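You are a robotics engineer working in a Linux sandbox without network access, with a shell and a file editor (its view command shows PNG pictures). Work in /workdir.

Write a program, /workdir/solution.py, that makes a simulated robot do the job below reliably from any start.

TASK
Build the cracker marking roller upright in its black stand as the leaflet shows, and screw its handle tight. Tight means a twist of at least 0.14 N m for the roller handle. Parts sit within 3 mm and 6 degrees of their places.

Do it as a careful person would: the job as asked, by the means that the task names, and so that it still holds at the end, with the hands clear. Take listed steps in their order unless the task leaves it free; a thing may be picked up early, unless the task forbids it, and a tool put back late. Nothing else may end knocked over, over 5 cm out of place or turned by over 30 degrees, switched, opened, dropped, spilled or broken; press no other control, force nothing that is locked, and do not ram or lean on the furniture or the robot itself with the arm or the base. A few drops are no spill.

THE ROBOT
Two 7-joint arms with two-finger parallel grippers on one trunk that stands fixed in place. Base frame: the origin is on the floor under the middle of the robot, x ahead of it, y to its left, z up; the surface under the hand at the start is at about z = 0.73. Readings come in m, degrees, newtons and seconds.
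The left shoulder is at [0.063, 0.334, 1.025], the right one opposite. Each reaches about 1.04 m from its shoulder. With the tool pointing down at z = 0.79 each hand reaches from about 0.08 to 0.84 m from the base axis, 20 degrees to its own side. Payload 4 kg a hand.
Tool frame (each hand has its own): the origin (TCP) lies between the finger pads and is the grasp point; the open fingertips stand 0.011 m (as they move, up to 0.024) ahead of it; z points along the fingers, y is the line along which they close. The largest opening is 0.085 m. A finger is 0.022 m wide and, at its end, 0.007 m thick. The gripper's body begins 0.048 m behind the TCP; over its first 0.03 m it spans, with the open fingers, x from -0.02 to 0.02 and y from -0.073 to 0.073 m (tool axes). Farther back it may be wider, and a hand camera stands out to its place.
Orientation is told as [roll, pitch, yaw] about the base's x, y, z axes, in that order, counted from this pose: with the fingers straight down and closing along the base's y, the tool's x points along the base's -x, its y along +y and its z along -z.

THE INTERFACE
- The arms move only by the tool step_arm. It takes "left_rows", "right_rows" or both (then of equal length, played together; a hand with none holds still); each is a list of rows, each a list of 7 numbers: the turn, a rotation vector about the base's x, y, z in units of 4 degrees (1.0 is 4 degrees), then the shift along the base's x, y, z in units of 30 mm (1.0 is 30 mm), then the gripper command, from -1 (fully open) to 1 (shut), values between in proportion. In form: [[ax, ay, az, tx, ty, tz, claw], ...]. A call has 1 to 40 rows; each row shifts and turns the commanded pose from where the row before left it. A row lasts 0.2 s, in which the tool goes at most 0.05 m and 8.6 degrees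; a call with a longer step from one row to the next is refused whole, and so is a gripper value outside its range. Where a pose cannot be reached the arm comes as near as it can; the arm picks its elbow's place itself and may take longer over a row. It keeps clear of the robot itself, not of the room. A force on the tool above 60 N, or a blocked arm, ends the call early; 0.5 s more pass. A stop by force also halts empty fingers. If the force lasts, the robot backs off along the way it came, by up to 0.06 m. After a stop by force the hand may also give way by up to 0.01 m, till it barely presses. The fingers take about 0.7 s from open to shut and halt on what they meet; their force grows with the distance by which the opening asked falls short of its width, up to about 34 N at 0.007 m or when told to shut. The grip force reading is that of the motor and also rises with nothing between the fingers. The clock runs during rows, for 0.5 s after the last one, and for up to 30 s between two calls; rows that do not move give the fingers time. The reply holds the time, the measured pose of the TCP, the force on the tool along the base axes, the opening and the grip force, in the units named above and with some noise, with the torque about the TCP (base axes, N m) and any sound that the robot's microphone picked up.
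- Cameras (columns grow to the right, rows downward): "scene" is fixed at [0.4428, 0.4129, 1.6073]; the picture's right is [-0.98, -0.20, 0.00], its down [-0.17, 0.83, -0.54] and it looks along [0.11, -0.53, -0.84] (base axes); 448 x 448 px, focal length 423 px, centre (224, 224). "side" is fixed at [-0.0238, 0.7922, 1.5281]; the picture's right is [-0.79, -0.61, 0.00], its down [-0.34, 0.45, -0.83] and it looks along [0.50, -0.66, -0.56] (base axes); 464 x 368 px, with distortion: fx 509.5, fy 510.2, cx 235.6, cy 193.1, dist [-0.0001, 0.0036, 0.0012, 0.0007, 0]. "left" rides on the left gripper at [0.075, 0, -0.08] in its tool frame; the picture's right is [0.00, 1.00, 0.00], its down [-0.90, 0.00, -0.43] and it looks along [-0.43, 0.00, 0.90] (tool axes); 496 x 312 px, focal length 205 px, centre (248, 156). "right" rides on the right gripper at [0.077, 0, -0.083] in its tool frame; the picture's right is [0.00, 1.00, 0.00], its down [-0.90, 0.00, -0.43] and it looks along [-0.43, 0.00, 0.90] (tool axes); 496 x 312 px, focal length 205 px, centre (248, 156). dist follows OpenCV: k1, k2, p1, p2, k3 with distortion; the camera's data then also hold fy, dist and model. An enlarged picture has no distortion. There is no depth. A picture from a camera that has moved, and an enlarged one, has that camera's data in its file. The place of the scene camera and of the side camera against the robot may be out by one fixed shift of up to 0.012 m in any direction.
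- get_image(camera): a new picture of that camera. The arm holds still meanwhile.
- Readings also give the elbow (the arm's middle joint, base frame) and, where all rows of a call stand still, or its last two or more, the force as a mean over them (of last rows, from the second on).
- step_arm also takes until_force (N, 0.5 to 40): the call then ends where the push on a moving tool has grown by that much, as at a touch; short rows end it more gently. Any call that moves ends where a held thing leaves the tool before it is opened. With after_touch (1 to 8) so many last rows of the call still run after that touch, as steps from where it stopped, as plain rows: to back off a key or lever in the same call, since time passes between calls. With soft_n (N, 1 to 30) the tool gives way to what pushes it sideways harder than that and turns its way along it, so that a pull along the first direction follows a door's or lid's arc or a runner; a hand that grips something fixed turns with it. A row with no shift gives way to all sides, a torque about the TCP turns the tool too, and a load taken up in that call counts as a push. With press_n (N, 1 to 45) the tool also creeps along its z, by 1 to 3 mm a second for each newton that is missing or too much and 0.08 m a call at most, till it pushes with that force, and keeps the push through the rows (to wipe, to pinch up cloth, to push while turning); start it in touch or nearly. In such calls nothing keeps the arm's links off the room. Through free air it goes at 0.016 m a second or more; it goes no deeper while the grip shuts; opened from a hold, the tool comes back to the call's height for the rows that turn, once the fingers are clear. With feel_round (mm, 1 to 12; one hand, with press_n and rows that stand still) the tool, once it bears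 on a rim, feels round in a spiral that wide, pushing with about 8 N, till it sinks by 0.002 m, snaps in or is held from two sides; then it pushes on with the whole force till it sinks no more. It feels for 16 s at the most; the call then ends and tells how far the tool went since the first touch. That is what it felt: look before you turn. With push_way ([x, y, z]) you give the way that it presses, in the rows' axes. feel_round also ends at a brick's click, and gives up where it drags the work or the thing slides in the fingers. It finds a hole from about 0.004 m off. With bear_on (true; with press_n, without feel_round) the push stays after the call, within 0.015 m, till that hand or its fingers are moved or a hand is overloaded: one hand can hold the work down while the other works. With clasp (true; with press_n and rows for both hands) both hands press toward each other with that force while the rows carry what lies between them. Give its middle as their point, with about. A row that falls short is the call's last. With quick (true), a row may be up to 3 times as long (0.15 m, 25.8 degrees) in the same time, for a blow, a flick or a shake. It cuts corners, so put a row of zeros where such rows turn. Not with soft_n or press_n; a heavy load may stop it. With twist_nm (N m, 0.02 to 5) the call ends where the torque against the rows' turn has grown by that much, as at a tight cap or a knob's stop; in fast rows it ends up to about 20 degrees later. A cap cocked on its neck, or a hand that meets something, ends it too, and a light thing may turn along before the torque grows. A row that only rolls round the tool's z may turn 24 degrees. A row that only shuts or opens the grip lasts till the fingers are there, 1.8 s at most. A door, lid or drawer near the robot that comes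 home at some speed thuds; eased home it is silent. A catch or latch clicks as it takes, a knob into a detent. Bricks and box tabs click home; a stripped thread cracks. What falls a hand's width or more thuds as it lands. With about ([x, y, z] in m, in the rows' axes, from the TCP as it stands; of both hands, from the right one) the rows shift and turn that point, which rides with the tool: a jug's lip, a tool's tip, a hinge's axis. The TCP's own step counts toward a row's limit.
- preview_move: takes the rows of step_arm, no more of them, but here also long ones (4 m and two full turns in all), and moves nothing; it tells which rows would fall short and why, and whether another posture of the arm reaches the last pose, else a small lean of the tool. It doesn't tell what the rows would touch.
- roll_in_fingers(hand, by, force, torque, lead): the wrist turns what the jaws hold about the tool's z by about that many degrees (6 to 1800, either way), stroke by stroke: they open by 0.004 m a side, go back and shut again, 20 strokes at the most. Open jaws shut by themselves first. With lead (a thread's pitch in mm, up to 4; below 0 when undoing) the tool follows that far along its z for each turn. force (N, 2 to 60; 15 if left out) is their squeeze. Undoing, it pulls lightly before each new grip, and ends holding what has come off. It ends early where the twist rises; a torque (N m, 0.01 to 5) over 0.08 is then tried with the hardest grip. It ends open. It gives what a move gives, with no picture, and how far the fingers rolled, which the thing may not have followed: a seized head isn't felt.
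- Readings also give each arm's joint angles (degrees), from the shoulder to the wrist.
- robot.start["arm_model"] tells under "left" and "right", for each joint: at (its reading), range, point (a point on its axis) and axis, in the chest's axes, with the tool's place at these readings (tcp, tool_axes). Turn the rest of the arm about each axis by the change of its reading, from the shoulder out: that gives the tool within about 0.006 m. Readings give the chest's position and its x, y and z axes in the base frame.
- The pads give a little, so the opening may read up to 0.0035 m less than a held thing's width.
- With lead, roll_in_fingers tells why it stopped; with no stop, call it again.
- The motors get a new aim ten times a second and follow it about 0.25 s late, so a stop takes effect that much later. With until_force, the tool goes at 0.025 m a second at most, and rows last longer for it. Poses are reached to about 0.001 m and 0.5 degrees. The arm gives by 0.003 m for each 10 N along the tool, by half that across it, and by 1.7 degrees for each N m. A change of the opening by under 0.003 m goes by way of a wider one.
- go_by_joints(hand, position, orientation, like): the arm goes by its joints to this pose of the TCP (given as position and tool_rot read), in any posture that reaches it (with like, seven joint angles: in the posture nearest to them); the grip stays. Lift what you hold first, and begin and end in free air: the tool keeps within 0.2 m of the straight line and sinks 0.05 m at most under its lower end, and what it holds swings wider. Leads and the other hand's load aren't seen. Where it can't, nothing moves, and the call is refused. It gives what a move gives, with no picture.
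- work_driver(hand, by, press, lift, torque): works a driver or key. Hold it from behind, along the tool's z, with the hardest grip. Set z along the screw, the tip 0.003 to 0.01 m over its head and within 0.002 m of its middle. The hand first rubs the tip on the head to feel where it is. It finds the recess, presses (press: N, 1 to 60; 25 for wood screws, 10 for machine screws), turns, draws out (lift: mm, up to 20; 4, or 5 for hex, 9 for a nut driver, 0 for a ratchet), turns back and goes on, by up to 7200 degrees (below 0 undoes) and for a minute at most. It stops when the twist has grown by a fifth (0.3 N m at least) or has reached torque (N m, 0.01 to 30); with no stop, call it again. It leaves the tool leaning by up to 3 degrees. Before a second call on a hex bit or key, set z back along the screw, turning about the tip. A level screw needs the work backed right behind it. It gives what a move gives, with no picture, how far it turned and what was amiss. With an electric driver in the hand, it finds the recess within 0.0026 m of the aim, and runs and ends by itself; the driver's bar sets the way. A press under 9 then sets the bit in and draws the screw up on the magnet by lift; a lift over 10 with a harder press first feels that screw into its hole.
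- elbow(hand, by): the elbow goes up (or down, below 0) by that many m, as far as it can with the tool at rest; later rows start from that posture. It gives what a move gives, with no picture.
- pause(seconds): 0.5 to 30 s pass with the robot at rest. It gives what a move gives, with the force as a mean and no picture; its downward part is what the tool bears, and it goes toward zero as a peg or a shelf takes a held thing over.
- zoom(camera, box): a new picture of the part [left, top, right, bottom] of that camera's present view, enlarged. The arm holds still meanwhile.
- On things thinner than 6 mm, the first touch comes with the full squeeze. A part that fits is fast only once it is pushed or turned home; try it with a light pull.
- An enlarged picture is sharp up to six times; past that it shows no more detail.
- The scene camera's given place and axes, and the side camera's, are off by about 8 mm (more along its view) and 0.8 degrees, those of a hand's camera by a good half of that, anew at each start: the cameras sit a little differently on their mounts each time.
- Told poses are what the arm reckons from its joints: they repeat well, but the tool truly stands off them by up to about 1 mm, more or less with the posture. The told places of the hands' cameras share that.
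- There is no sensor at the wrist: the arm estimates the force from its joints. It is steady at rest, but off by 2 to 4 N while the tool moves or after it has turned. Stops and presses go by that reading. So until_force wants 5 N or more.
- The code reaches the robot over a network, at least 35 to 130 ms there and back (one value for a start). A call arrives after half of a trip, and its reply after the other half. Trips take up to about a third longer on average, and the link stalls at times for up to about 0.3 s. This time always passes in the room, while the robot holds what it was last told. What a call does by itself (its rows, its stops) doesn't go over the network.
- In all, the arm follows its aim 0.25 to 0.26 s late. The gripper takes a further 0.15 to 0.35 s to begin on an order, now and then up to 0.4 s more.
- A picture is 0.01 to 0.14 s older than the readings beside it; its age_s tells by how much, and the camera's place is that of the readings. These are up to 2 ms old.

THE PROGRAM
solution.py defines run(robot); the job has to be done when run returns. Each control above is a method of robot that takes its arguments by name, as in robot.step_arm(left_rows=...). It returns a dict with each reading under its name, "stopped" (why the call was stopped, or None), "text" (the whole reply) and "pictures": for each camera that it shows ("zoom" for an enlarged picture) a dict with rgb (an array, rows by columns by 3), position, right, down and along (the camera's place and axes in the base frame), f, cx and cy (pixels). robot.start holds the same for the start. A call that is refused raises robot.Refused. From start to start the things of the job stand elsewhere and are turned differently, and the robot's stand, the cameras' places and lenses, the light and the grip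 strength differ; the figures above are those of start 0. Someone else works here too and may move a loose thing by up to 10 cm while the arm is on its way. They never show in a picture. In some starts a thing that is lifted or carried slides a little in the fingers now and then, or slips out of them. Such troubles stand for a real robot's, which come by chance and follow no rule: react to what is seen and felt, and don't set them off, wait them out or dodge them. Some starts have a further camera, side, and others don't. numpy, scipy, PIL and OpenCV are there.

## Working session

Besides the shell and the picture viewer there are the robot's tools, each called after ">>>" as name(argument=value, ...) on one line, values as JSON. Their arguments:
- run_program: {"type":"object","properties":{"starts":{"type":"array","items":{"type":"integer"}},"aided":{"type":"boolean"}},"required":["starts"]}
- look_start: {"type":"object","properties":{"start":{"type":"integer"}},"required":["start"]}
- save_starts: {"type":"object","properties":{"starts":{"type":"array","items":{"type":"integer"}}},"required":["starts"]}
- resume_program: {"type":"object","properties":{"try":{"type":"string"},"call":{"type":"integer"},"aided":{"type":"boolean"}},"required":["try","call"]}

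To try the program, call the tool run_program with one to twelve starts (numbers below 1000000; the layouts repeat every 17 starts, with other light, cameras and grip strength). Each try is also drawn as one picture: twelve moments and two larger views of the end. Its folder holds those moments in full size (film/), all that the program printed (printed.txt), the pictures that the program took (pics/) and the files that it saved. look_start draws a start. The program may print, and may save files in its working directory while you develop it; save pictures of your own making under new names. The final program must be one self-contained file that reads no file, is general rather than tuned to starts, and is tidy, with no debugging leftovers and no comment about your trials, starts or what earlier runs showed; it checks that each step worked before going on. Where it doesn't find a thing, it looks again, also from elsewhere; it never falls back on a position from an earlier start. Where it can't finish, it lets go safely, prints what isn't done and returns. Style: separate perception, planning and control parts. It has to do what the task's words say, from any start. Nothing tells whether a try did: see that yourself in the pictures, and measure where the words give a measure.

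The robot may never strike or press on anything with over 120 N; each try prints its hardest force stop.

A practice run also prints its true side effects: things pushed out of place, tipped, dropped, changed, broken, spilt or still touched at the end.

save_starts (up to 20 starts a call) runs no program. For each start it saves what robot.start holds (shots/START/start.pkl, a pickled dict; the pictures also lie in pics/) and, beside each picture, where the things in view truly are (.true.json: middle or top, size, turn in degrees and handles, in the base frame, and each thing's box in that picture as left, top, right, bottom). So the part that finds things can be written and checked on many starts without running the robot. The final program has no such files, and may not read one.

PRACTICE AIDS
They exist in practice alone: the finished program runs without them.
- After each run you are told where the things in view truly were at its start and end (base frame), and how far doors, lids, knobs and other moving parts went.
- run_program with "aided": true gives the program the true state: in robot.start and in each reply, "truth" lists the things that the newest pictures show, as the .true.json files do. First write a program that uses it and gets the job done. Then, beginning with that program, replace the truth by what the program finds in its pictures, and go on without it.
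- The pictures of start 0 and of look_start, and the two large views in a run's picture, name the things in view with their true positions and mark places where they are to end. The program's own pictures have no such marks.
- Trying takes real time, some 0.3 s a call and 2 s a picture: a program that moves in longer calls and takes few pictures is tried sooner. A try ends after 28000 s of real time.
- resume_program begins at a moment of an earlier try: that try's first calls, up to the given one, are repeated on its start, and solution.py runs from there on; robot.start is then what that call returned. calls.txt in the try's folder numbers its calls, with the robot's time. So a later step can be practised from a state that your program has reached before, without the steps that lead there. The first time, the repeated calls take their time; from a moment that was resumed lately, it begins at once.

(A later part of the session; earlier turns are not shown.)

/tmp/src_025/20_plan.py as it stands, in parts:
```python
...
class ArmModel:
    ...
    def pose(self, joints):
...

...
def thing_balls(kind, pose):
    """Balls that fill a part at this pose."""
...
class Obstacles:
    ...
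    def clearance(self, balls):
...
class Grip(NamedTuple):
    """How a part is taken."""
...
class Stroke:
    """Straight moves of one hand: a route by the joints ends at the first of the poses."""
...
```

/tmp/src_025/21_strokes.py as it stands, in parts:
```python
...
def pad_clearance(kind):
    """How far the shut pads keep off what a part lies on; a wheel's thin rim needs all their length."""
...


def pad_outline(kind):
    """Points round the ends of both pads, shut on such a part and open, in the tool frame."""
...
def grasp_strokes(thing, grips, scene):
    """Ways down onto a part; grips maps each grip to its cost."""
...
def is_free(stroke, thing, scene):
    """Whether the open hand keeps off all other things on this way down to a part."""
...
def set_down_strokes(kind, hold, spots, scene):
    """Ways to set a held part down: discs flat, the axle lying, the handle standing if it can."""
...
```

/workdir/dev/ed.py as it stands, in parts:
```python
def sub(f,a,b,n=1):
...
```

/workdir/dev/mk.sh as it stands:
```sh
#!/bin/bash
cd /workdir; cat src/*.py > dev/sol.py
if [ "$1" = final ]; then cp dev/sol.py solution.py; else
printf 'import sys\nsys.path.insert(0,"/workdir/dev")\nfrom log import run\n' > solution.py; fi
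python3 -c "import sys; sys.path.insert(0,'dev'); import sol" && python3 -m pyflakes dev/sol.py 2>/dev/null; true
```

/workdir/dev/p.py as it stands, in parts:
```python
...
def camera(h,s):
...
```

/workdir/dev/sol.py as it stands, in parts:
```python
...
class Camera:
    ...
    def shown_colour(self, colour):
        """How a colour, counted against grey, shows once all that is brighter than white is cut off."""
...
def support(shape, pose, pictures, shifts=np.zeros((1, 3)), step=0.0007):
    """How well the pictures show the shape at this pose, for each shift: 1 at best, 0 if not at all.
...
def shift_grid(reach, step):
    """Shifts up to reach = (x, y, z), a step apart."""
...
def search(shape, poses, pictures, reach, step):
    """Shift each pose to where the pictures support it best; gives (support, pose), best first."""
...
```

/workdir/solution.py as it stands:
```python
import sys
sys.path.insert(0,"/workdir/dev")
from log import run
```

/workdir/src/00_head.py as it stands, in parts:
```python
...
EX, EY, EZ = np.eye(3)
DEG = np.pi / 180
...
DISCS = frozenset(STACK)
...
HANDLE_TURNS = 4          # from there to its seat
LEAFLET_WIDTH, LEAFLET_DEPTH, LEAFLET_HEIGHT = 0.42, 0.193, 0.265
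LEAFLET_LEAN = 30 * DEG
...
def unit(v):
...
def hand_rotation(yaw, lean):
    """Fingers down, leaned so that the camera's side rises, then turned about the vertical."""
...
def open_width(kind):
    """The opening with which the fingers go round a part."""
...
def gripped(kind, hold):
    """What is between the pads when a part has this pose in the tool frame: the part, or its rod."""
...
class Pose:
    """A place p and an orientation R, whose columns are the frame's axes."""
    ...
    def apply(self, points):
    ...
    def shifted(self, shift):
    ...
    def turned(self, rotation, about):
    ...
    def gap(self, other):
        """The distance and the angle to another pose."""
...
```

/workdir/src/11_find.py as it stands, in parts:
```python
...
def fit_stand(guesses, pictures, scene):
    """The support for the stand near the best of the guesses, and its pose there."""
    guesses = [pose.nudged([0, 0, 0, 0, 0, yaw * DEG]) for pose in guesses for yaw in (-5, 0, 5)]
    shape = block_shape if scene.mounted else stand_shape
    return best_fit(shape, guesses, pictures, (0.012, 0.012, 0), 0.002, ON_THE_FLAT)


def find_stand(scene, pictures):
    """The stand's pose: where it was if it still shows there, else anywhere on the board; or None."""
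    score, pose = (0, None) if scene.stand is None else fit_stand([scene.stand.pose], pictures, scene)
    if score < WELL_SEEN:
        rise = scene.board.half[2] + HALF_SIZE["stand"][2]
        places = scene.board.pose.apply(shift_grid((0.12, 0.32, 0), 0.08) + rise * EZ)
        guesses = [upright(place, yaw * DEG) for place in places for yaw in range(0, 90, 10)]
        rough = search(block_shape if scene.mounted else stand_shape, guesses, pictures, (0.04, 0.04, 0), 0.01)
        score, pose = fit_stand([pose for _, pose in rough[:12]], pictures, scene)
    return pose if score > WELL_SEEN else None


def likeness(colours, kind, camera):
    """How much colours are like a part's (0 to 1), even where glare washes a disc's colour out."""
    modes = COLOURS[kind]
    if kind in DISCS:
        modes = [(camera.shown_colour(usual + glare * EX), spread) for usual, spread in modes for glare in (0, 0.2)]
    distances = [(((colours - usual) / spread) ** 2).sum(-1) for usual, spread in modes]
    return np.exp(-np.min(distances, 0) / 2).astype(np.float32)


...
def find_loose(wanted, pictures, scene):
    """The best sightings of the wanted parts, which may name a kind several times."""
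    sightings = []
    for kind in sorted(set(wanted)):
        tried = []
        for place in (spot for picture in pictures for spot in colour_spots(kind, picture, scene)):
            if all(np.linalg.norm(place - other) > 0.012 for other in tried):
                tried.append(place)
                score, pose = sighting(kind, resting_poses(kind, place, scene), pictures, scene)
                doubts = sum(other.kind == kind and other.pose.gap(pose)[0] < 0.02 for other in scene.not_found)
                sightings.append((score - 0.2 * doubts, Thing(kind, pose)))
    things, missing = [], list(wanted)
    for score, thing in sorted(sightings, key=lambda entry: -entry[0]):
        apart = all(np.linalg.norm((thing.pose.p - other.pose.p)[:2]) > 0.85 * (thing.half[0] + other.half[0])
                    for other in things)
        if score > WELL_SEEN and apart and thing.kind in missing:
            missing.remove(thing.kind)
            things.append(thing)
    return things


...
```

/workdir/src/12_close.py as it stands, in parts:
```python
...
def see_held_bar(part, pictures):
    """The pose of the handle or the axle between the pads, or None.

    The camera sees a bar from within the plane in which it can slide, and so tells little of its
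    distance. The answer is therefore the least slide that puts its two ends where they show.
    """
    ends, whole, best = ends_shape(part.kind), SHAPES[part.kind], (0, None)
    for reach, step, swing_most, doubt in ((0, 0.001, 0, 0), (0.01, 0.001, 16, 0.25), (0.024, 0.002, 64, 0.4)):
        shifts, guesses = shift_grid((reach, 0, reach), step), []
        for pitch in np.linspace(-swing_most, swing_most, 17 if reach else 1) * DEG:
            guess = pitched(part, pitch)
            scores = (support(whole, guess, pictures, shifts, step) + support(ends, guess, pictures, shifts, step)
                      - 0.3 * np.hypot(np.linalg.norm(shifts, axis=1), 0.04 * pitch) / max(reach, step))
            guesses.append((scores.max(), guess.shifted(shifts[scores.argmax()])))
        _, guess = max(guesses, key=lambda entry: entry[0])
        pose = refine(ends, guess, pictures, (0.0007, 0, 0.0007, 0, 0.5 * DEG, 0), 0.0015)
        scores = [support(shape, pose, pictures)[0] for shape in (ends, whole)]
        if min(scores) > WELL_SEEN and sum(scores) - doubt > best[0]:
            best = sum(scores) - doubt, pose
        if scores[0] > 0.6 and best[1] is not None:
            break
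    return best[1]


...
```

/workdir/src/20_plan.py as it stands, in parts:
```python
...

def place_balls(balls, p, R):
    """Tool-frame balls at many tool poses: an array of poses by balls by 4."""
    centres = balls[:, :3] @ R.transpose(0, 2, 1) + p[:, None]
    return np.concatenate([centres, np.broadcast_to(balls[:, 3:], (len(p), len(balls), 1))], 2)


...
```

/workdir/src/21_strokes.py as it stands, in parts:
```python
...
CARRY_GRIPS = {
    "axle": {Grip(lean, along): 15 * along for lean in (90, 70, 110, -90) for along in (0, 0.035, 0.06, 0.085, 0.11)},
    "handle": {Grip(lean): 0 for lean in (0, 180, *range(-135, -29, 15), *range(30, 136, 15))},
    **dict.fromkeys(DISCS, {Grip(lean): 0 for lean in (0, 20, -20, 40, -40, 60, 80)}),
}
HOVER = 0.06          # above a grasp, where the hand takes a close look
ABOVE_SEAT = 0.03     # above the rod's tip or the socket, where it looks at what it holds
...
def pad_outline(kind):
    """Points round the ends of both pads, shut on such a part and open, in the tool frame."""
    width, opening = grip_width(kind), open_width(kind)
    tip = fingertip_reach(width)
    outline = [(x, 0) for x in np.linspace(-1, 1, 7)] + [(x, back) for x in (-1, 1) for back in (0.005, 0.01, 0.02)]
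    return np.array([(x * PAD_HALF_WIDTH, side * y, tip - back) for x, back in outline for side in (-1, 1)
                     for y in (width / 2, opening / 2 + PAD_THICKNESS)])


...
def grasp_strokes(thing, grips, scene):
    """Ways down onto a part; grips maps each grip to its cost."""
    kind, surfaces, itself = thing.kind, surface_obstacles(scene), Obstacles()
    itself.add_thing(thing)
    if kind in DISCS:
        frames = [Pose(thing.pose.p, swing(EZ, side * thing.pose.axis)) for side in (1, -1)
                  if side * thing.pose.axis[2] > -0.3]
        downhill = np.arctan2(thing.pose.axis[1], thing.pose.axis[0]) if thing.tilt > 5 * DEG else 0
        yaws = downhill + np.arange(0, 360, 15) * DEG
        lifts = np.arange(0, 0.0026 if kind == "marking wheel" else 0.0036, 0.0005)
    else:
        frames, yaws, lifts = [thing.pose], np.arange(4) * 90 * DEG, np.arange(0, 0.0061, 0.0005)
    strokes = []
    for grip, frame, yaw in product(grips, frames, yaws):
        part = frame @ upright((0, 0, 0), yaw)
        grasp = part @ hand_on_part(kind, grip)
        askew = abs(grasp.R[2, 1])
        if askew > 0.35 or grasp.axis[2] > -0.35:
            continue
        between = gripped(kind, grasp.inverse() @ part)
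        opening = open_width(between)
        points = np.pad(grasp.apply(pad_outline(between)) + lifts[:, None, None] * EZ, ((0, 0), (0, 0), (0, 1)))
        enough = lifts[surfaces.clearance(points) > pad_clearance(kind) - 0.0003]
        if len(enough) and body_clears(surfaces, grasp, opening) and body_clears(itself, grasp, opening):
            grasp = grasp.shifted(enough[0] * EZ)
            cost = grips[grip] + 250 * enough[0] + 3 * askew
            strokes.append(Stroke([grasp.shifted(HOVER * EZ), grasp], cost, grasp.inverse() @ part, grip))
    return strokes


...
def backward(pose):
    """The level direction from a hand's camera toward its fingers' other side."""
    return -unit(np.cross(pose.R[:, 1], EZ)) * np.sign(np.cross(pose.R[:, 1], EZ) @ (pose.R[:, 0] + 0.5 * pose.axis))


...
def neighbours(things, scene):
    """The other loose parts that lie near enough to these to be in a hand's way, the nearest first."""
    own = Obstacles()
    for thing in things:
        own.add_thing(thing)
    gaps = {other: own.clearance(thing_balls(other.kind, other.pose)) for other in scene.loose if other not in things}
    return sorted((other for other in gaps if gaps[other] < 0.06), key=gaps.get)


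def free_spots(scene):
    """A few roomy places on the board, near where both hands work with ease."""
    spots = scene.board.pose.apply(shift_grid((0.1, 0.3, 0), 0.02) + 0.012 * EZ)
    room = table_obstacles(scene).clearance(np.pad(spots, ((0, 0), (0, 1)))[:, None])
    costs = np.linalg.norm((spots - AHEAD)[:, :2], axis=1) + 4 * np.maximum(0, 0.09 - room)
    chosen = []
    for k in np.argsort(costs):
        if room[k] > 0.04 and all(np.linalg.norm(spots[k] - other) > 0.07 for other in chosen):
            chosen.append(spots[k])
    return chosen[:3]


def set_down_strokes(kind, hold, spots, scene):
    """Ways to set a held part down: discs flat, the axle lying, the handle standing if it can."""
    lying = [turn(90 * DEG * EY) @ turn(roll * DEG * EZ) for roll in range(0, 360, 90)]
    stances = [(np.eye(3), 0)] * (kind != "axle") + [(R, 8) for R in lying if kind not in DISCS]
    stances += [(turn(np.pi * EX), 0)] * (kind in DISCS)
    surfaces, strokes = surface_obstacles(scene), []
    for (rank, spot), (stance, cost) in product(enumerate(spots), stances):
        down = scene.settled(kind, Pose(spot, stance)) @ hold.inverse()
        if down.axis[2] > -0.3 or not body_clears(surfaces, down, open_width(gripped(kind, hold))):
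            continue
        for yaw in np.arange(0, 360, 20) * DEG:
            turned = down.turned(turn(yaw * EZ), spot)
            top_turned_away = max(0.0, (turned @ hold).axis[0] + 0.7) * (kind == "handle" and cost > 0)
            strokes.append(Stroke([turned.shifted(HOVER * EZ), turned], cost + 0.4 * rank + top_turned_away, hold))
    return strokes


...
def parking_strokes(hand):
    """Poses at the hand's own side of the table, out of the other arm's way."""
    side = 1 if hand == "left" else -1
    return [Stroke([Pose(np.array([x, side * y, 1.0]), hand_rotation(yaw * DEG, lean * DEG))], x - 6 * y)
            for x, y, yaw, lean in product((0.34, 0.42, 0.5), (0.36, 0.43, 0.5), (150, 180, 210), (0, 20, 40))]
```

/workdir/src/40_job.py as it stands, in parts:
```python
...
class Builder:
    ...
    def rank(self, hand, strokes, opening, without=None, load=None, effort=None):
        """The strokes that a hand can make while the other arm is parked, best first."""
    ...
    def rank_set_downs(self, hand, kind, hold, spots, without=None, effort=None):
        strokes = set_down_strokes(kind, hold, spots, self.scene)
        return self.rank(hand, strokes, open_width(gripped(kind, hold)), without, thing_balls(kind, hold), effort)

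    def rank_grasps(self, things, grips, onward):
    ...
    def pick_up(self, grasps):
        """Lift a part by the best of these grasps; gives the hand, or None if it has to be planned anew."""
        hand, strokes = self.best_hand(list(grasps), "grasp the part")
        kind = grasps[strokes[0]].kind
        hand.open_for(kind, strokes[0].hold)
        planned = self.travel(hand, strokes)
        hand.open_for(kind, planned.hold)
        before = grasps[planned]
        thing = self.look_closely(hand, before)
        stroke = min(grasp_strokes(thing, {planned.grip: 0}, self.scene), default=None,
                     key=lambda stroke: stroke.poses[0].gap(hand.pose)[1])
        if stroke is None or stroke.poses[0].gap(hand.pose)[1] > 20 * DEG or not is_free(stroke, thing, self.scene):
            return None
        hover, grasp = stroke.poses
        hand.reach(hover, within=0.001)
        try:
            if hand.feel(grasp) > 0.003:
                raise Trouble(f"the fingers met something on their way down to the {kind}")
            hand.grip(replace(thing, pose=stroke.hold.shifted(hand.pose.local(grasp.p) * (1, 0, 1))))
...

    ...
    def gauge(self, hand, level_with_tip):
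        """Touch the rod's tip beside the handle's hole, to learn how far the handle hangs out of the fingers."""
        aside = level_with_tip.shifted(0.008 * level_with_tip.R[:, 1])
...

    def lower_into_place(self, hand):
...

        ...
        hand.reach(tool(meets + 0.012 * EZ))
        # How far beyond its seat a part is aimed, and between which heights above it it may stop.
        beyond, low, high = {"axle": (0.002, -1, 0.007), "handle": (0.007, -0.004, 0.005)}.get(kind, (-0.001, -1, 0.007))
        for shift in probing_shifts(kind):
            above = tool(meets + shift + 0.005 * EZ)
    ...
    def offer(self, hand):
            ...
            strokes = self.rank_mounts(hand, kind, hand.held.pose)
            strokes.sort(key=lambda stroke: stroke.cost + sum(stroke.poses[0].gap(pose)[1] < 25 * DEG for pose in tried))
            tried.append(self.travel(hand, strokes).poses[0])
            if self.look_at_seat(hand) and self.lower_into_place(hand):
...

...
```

```bash
cd /workdir; cat > /tmp/e.py <<'E'
exec(open('dev/ed.py').read())
H='src/00_head.py'; F='src/11_find.py'; C='src/12_close.py'; S='src/21_strokes.py'; J='src/40_job.py'
sub(H,'LEAFLET_WIDTH, LEAFLET_DEPTH, LEAFLET_HEIGHT = 0.42, 0.193, 0.265','LEAFLET_WIDTH, LEAFLET_HEIGHT = 0.42, 0.265')
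sub(F,'''        rough = search(block_shape if scene.mounted else stand_shape, guesses, pictures, (0.04, 0.04, 0), 0.01)
''','''        shape = block_shape if scene.mounted else stand_shape
        rough = search(shape, guesses, pictures, (0.04, 0.04, 0), 0.01)
''')
sub(F,'''        modes = [(camera.shown_colour(usual + glare * EX), spread) for usual, spread in modes for glare in (0, 0.2)]
''','''        modes = [(camera.shown_colour(usual + glare * EX), spread)
                 for usual, spread in modes for glare in (0, 0.2)]
''')
sub(F,'''                doubts = sum(other.kind == kind and other.pose.gap(pose)[0] < 0.02 for other in scene.not_found)
''','''                doubts = sum(old.kind == kind and old.pose.gap(pose)[0] < 0.02 for old in scene.not_found)
''')
sub(C,'''    for reach, step, swing_most, doubt in ((0, 0.001, 0, 0), (0.01, 0.001, 16, 0.25), (0.024, 0.002, 64, 0.4)):
''','''    stages = (0, 0.001, 0, 0), (0.01, 0.001, 16, 0.25), (0.024, 0.002, 64, 0.4)
    for reach, step, swing_most, doubt in stages:
''')
sub(C,'''            scores = (support(whole, guess, pictures, shifts, step) + support(ends, guess, pictures, shifts, step)
''','''            scores = (sum(support(shape, guess, pictures, shifts, step) for shape in (whole, ends))
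''')
sub(S,'''    "axle": {Grip(lean, along): 15 * along for lean in (90, 70, 110, -90) for along in (0, 0.035, 0.06, 0.085, 0.11)},
''','''    "axle": {Grip(lean, along): 15 * along
             for lean in (90, 70, 110, -90) for along in (0, 0.035, 0.06, 0.085, 0.11)},
''')
sub(S,'''    outline = [(x, 0) for x in np.linspace(-1, 1, 7)] + [(x, back) for x in (-1, 1) for back in (0.005, 0.01, 0.02)]
''','''    outline = [*product(np.linspace(-1, 1, 7), [0]), *product((-1, 1), (0.005, 0.01, 0.02))]
''')
sub(S,'''        points = np.pad(grasp.apply(pad_outline(between)) + lifts[:, None, None] * EZ, ((0, 0), (0, 0), (0, 1)))
        enough = lifts[surfaces.clearance(points) > pad_clearance(kind) - 0.0003]
''','''        pads = grasp.apply(pad_outline(between)) + lifts[:, None, None] * EZ
        enough = lifts[surfaces.clearance(as_balls(pads)) > pad_clearance(kind) - 0.0003]
''')
sub(S,'''clearance(np.pad(spots, ((0, 0), (0, 1)))[:, None])''','''clearance(as_balls(spots[:, None]))''')
sub('src/20_plan.py','''def place_balls(''','''def as_balls(points):
    """Points as balls with no radius."""
    return np.concatenate([points, np.zeros_like(points[..., :1])], -1)


def place_balls(''')
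sub(S,'''    return -unit(np.cross(pose.R[:, 1], EZ)) * np.sign(np.cross(pose.R[:, 1], EZ) @ (pose.R[:, 0] + 0.5 * pose.axis))
''','''    across = unit(np.cross(pose.R[:, 1], EZ))
    return -across * np.sign(across @ (pose.R[:, 0] + 0.5 * pose.axis))
''')
sub(S,'''    gaps = {other: own.clearance(thing_balls(other.kind, other.pose)) for other in scene.loose if other not in things}
''','''    gaps = {other: own.clearance(thing_balls(other.kind, other.pose))
            for other in scene.loose if other not in things}
''')
sub(S,'''            strokes.append(Stroke([turned.shifted(HOVER * EZ), turned], cost + 0.4 * rank + top_turned_away, hold))
''','''            poses = [turned.shifted(HOVER * EZ), turned]
            strokes.append(Stroke(poses, cost + 0.4 * rank + top_turned_away, hold))
''')
sub(S,'''    strokes = []
    for shift, (y, yaw), (k, lean) in product(shift_grid((play,) * 3, play), enumerate(yaws), enumerate(leans)):
''','''    strokes, shifts = [], shift_grid((play,) * 3, play)
    for shift, (y, yaw), (k, lean) in product(shifts, enumerate(yaws), enumerate(leans)):
''')
sub(S,'''    side = 1 if hand == "left" else -1
    return [Stroke([Pose(np.array([x, side * y, 1.0]), hand_rotation(yaw * DEG, lean * DEG))], x - 6 * y)
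            for x, y, yaw, lean in product((0.34, 0.42, 0.5), (0.36, 0.43, 0.5), (150, 180, 210), (0, 20, 40))]
''','''    side = 1 if hand == "left" else -1
    choices = product((0.34, 0.42, 0.5), (0.36, 0.43, 0.5), (150, 180, 210), (0, 20, 40))
    return [Stroke([Pose(np.array([x, side * y, 1.0]), hand_rotation(yaw * DEG, lean * DEG))], x - 6 * y)
            for x, y, yaw, lean in choices]
''')
sub(J,'''        strokes = set_down_strokes(kind, hold, spots, self.scene)
        return self.rank(hand, strokes, open_width(gripped(kind, hold)), without, thing_balls(kind, hold), effort)
''','''        strokes, opening = set_down_strokes(kind, hold, spots, self.scene), open_width(gripped(kind, hold))
        return self.rank(hand, strokes, opening, without, thing_balls(kind, hold), effort)
''')
sub(J,'''        stroke = min(grasp_strokes(thing, {planned.grip: 0}, self.scene), default=None,
                     key=lambda stroke: stroke.poses[0].gap(hand.pose)[1])
        if stroke is None or stroke.poses[0].gap(hand.pose)[1] > 20 * DEG or not is_free(stroke, thing, self.scene):
            return None
''','''        turns = {stroke: stroke.poses[0].gap(hand.pose)[1]
                 for stroke in grasp_strokes(thing, {planned.grip: 0}, self.scene)}
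        stroke = min(turns, key=turns.get, default=None)
        if stroke is None or turns[stroke] > 20 * DEG or not is_free(stroke, thing, self.scene):
            return None
''')
sub(J,'''        """Touch the rod's tip beside the handle's hole, to learn how far the handle hangs out of the fingers."""''',
 '''        """Touch the rod's tip beside the handle's hole, to learn how far the handle hangs down."""''')
sub(J,'''        # How far beyond its seat a part is aimed, and between which heights above it it may stop.
        beyond, low, high = {"axle": (0.002, -1, 0.007), "handle": (0.007, -0.004, 0.005)}.get(kind, (-0.001, -1, 0.007))
''','''        beyond, low, high = SEATING[kind]
''')
sub(S,'''HOVER = 0.06 ''','''# How far beyond its seat a part is aimed, and between which heights above the seat it may stop.
SEATING = {
    "axle": (0.002, -np.inf, 0.007),
    "handle": (0.007, -0.004, 0.005),
    **dict.fromkeys(DISCS, (-0.001, -np.inf, 0.007)),
}
HOVER = 0.06 ''')
sub(J,'''            strokes.sort(key=lambda stroke: stroke.cost + sum(stroke.poses[0].gap(pose)[1] < 25 * DEG for pose in tried))
''','''            for stroke in strokes:
                stroke.cost += sum(stroke.poses[0].gap(pose)[1] < 25 * DEG for pose in tried)
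            strokes.sort(key=lambda stroke: stroke.cost)
''')
E
python3 /tmp/e.py; awk 'length>110{print FILENAME":"FNR": "length}' src/*.py; sleep 420; cat /tmp/dry/1 /tmp/dry/2 | cut -c1-330
```

```text
0 1 11 OK l62:2 l56:1 r30:1 r30:2 l30:1 l42:1 r30:1 r10:1 r10:1 r10:1 r105:2(SET handle) r45:1(SET handle) r15:2 79s
1 1 11 OK l70:2 r56:2 r30:1 r30:1 r30:1 r42:1 r20:2 r10:2 r20:1 l20:1 l30:1 50s
2 1 11 OK l70:4 l56:1 l30:1 l30:1 r30:1 r30:1 r20:1 r10:1 r42:1 r10:1 r0:1 49s
3 1 11 OK r70:2 l56:1 l30:1 l30:1 l30:1 r30:1 l30:1 r20:1 r20:1 r30:1 r15:2 44s
4 1 11 OK l70:4 l56:1 l30:1 l30:1 r30:3 r30:2 r42:1 r10:1 r30:1 r20:1 r0:2 46s
5 1 11 OK r70:4 r56:1 r30:1 r30:1 l30:1 r30:1 r30:1 r30:1 r42:1 r20:2 l15:1 43s
6 1 11 OK l70:2 l56:1 l30:1 l30:1 l30:1 l30:1 r20:2 r10:2 r10:1 r10:1 r0:2 50s
7 1 11 OK l70:4 r56:1 r30:1 r30:1 r30:1 r30:1 r30:1 r10:1 r30:1 r10:2 r105:1(SET handle) r60:1(SET handle) r15:1 68s
0 2 11 OK l62:2 l56:1 r30:1 r30:1 l30:1 r30:1 r30:1 r10:1 r10:1 r10:1 r105:2(SET handle) r45:1(SET handle) r15:2 78s
1 2 11 OK l70:2 l56:1 l30:1 l30:1 r30:1 r30:1 r20:2 r10:2 r10:1 r30:2 r15:2 50s
2 2 11 OK l70:4 l56:1 l30:1 l30:1 r30:2 r30:1 r30:1 r10:1 r20:1 r10:2 r0:2 49s
3 2 11 OK l90+60:1(SET axle) r70:4 r56:1 r30:1 r30:1 r30:1 l42:1 l30:1 r20:1 r20:2 l30:2 r15:2 57s
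4 2 11 OK l70:2 r56:1 r30:2 r30:1 r30:3 l30:1 l20:2 r20:1 r10:2 r20:1 l15:1 47s
5 2 11 OK r70:4 r56:2 r30:1 r30:1 r30:1 r30:1 l30:1 l30:1 r42:1 r20:1 r30:1 42s
6 2 11 OK l70:2 l56:1 l30:1 l30:1 l30:1 l30:1 r30:2 l30:1 l20:1 r10:1 r0:2 51s
7 2 11 OK l70:4 r56:2 r30:1 r30:1 r30:1 r30:1 r30:1 r10:1 r30:1 r10:1 l105:1(SET handle) l45:1(SET handle) r15:2 66s
```

```bash
sleep 500; cat /tmp/dry/1 /tmp/dry/2 | awk '$1>7' | cut -c1-330; pgrep -f fake.py | wc -l
```

```text
8 1 11 OK l70:4 l56:1 l50:2 l30:2 l30:1 l30:2 l20:1 r20:1 r20:1 r20:1 r30:2 43s
9 1 11 OK l70:3 l56:1 l30:1 l30:1 l30:1 l30:1 l30:1 r10:1 r30:2 r10:1 r0:1 49s
10 1 11 OK l90+110:2(SET axle) l70:4 l56:1 l30:1 l30:1 l30:1 l30:1 r20:3 r10:1 r10:1 r20:2 l0:1 65s
11 1 11 OK l70:4 r56:1 r30:1 r30:1 r30:1 r42:1 l20:1 r10:1 r10:1 l20:2 r15:1 49s
12 1 11 OK l70:2 l56:1 r30:2 l30:1 l30:2 l30:1 l20:2 r50:2 r20:1 r20:2 r0:3 45s
13 1 11 OK l70:2 l56:1 l30:1 l30:1 l30:1 l30:1 r30:1 r10:1 r10:1 r30:2 r0:2 51s
14 1 11 OK l70:4 l56:1 l30:2 l30:1 r30:2 r30:1 l20:1 l10:1 r10:2 r20:1 l30:1 52s
15 1 11 OK r70:2 l56:1 l30:1 r30:2 r30:1 r30:1 r20:1 r42:1 r20:1 r20:2 r30:1 42s
16 1 11 OK l90+35:1(SET axle) r70:2 r56:1 r30:1 r30:1 r30:1 r30:1 l30:2 r10:1 r10:2 r30:2 r0:1 68s
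8 2 11 OK l70:4 l56:1 r30:1 r30:1 l30:2 l30:2 l20:1 r10:2 r30:1 r20:1 r15:2 44s
9 2 11 OK l78:3 l56:1 l30:1 l30:1 l30:2 l30:1 l30:1 r30:2 r20:1 r10:2 r0:1 48s
10 2 11 OK l90+110:2(SET axle) l70:4 l56:1 l30:1 l30:1 l30:1 r30:1 r20:1 l20:2 r10:1 r20:2 l0:1 62s
11 2 11 OK l70:4 l56:1 r30:1 r30:1 r30:1 r42:1 l20:1 r10:1 r20:1 r10:2 r15:1 47s
12 2 11 OK l70:2 l56:1 l30:2 l30:1 l30:1 l30:1 r20:2 r50:2 l20:1 r20:2 r15:2 46s
13 2 11 OK l70:2 l56:1 l30:1 l30:1 r30:1 r30:2 l20:1 r10:1 r10:1 r30:2 r0:2 52s
14 2 11 OK l90+35:2(SET axle) l70:2 l56:1 l30:2 l30:1 l30:2 r30:1 r20:1 l10:1 r10:2 r20:1 l30:1 68s
15 2 11 OK r70:2 l56:1 l30:1 r30:1 r30:1 r30:1 r20:1 r30:1 r20:1 r20:1 r30:1 44s
16 2 11 OK r78:2 l56:1 r30:2 r30:1 r30:1 r30:1 l20:1 r10:1 r10:1 r30:2 r0:1 52s
0
```

```bash
cd /workdir; export OMP_NUM_THREADS=1 OPENBLAS_NUM_THREADS=1; dev/mk.sh final; (python3 dev/fake.py 0 10 & python3 dev/fake.py 0 0; wait) | cut -c1-250; rm -rf /tmp/src_026; cp -r src /tmp/src_026; head -5 solution.py
```

```text
10 0 11 OK l90+110:2(SET axle) l70:4 l56:1 l30:1 l30:1 l30:1 r30:1 r20:2 l20:2 r10:1 r20:2 l0:1 66s
0 0 11 OK l62:2 l56:1 r30:1 r30:1 l30:1 l30:2 r30:1 r10:1 r10:1 r10:1 r105:2(SET handle) r45:1(SET handle) r15:2 86s
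"""Build the cracker marking roller upright in its stand and screw its handle tight.

The file has five parts: the things and their geometry, perception (hand cameras),
planning (postures, routes, grasps), control (the robot's calls) and the job itself.
Lengths are in metres, angles in radians unless a name says otherwise.
```

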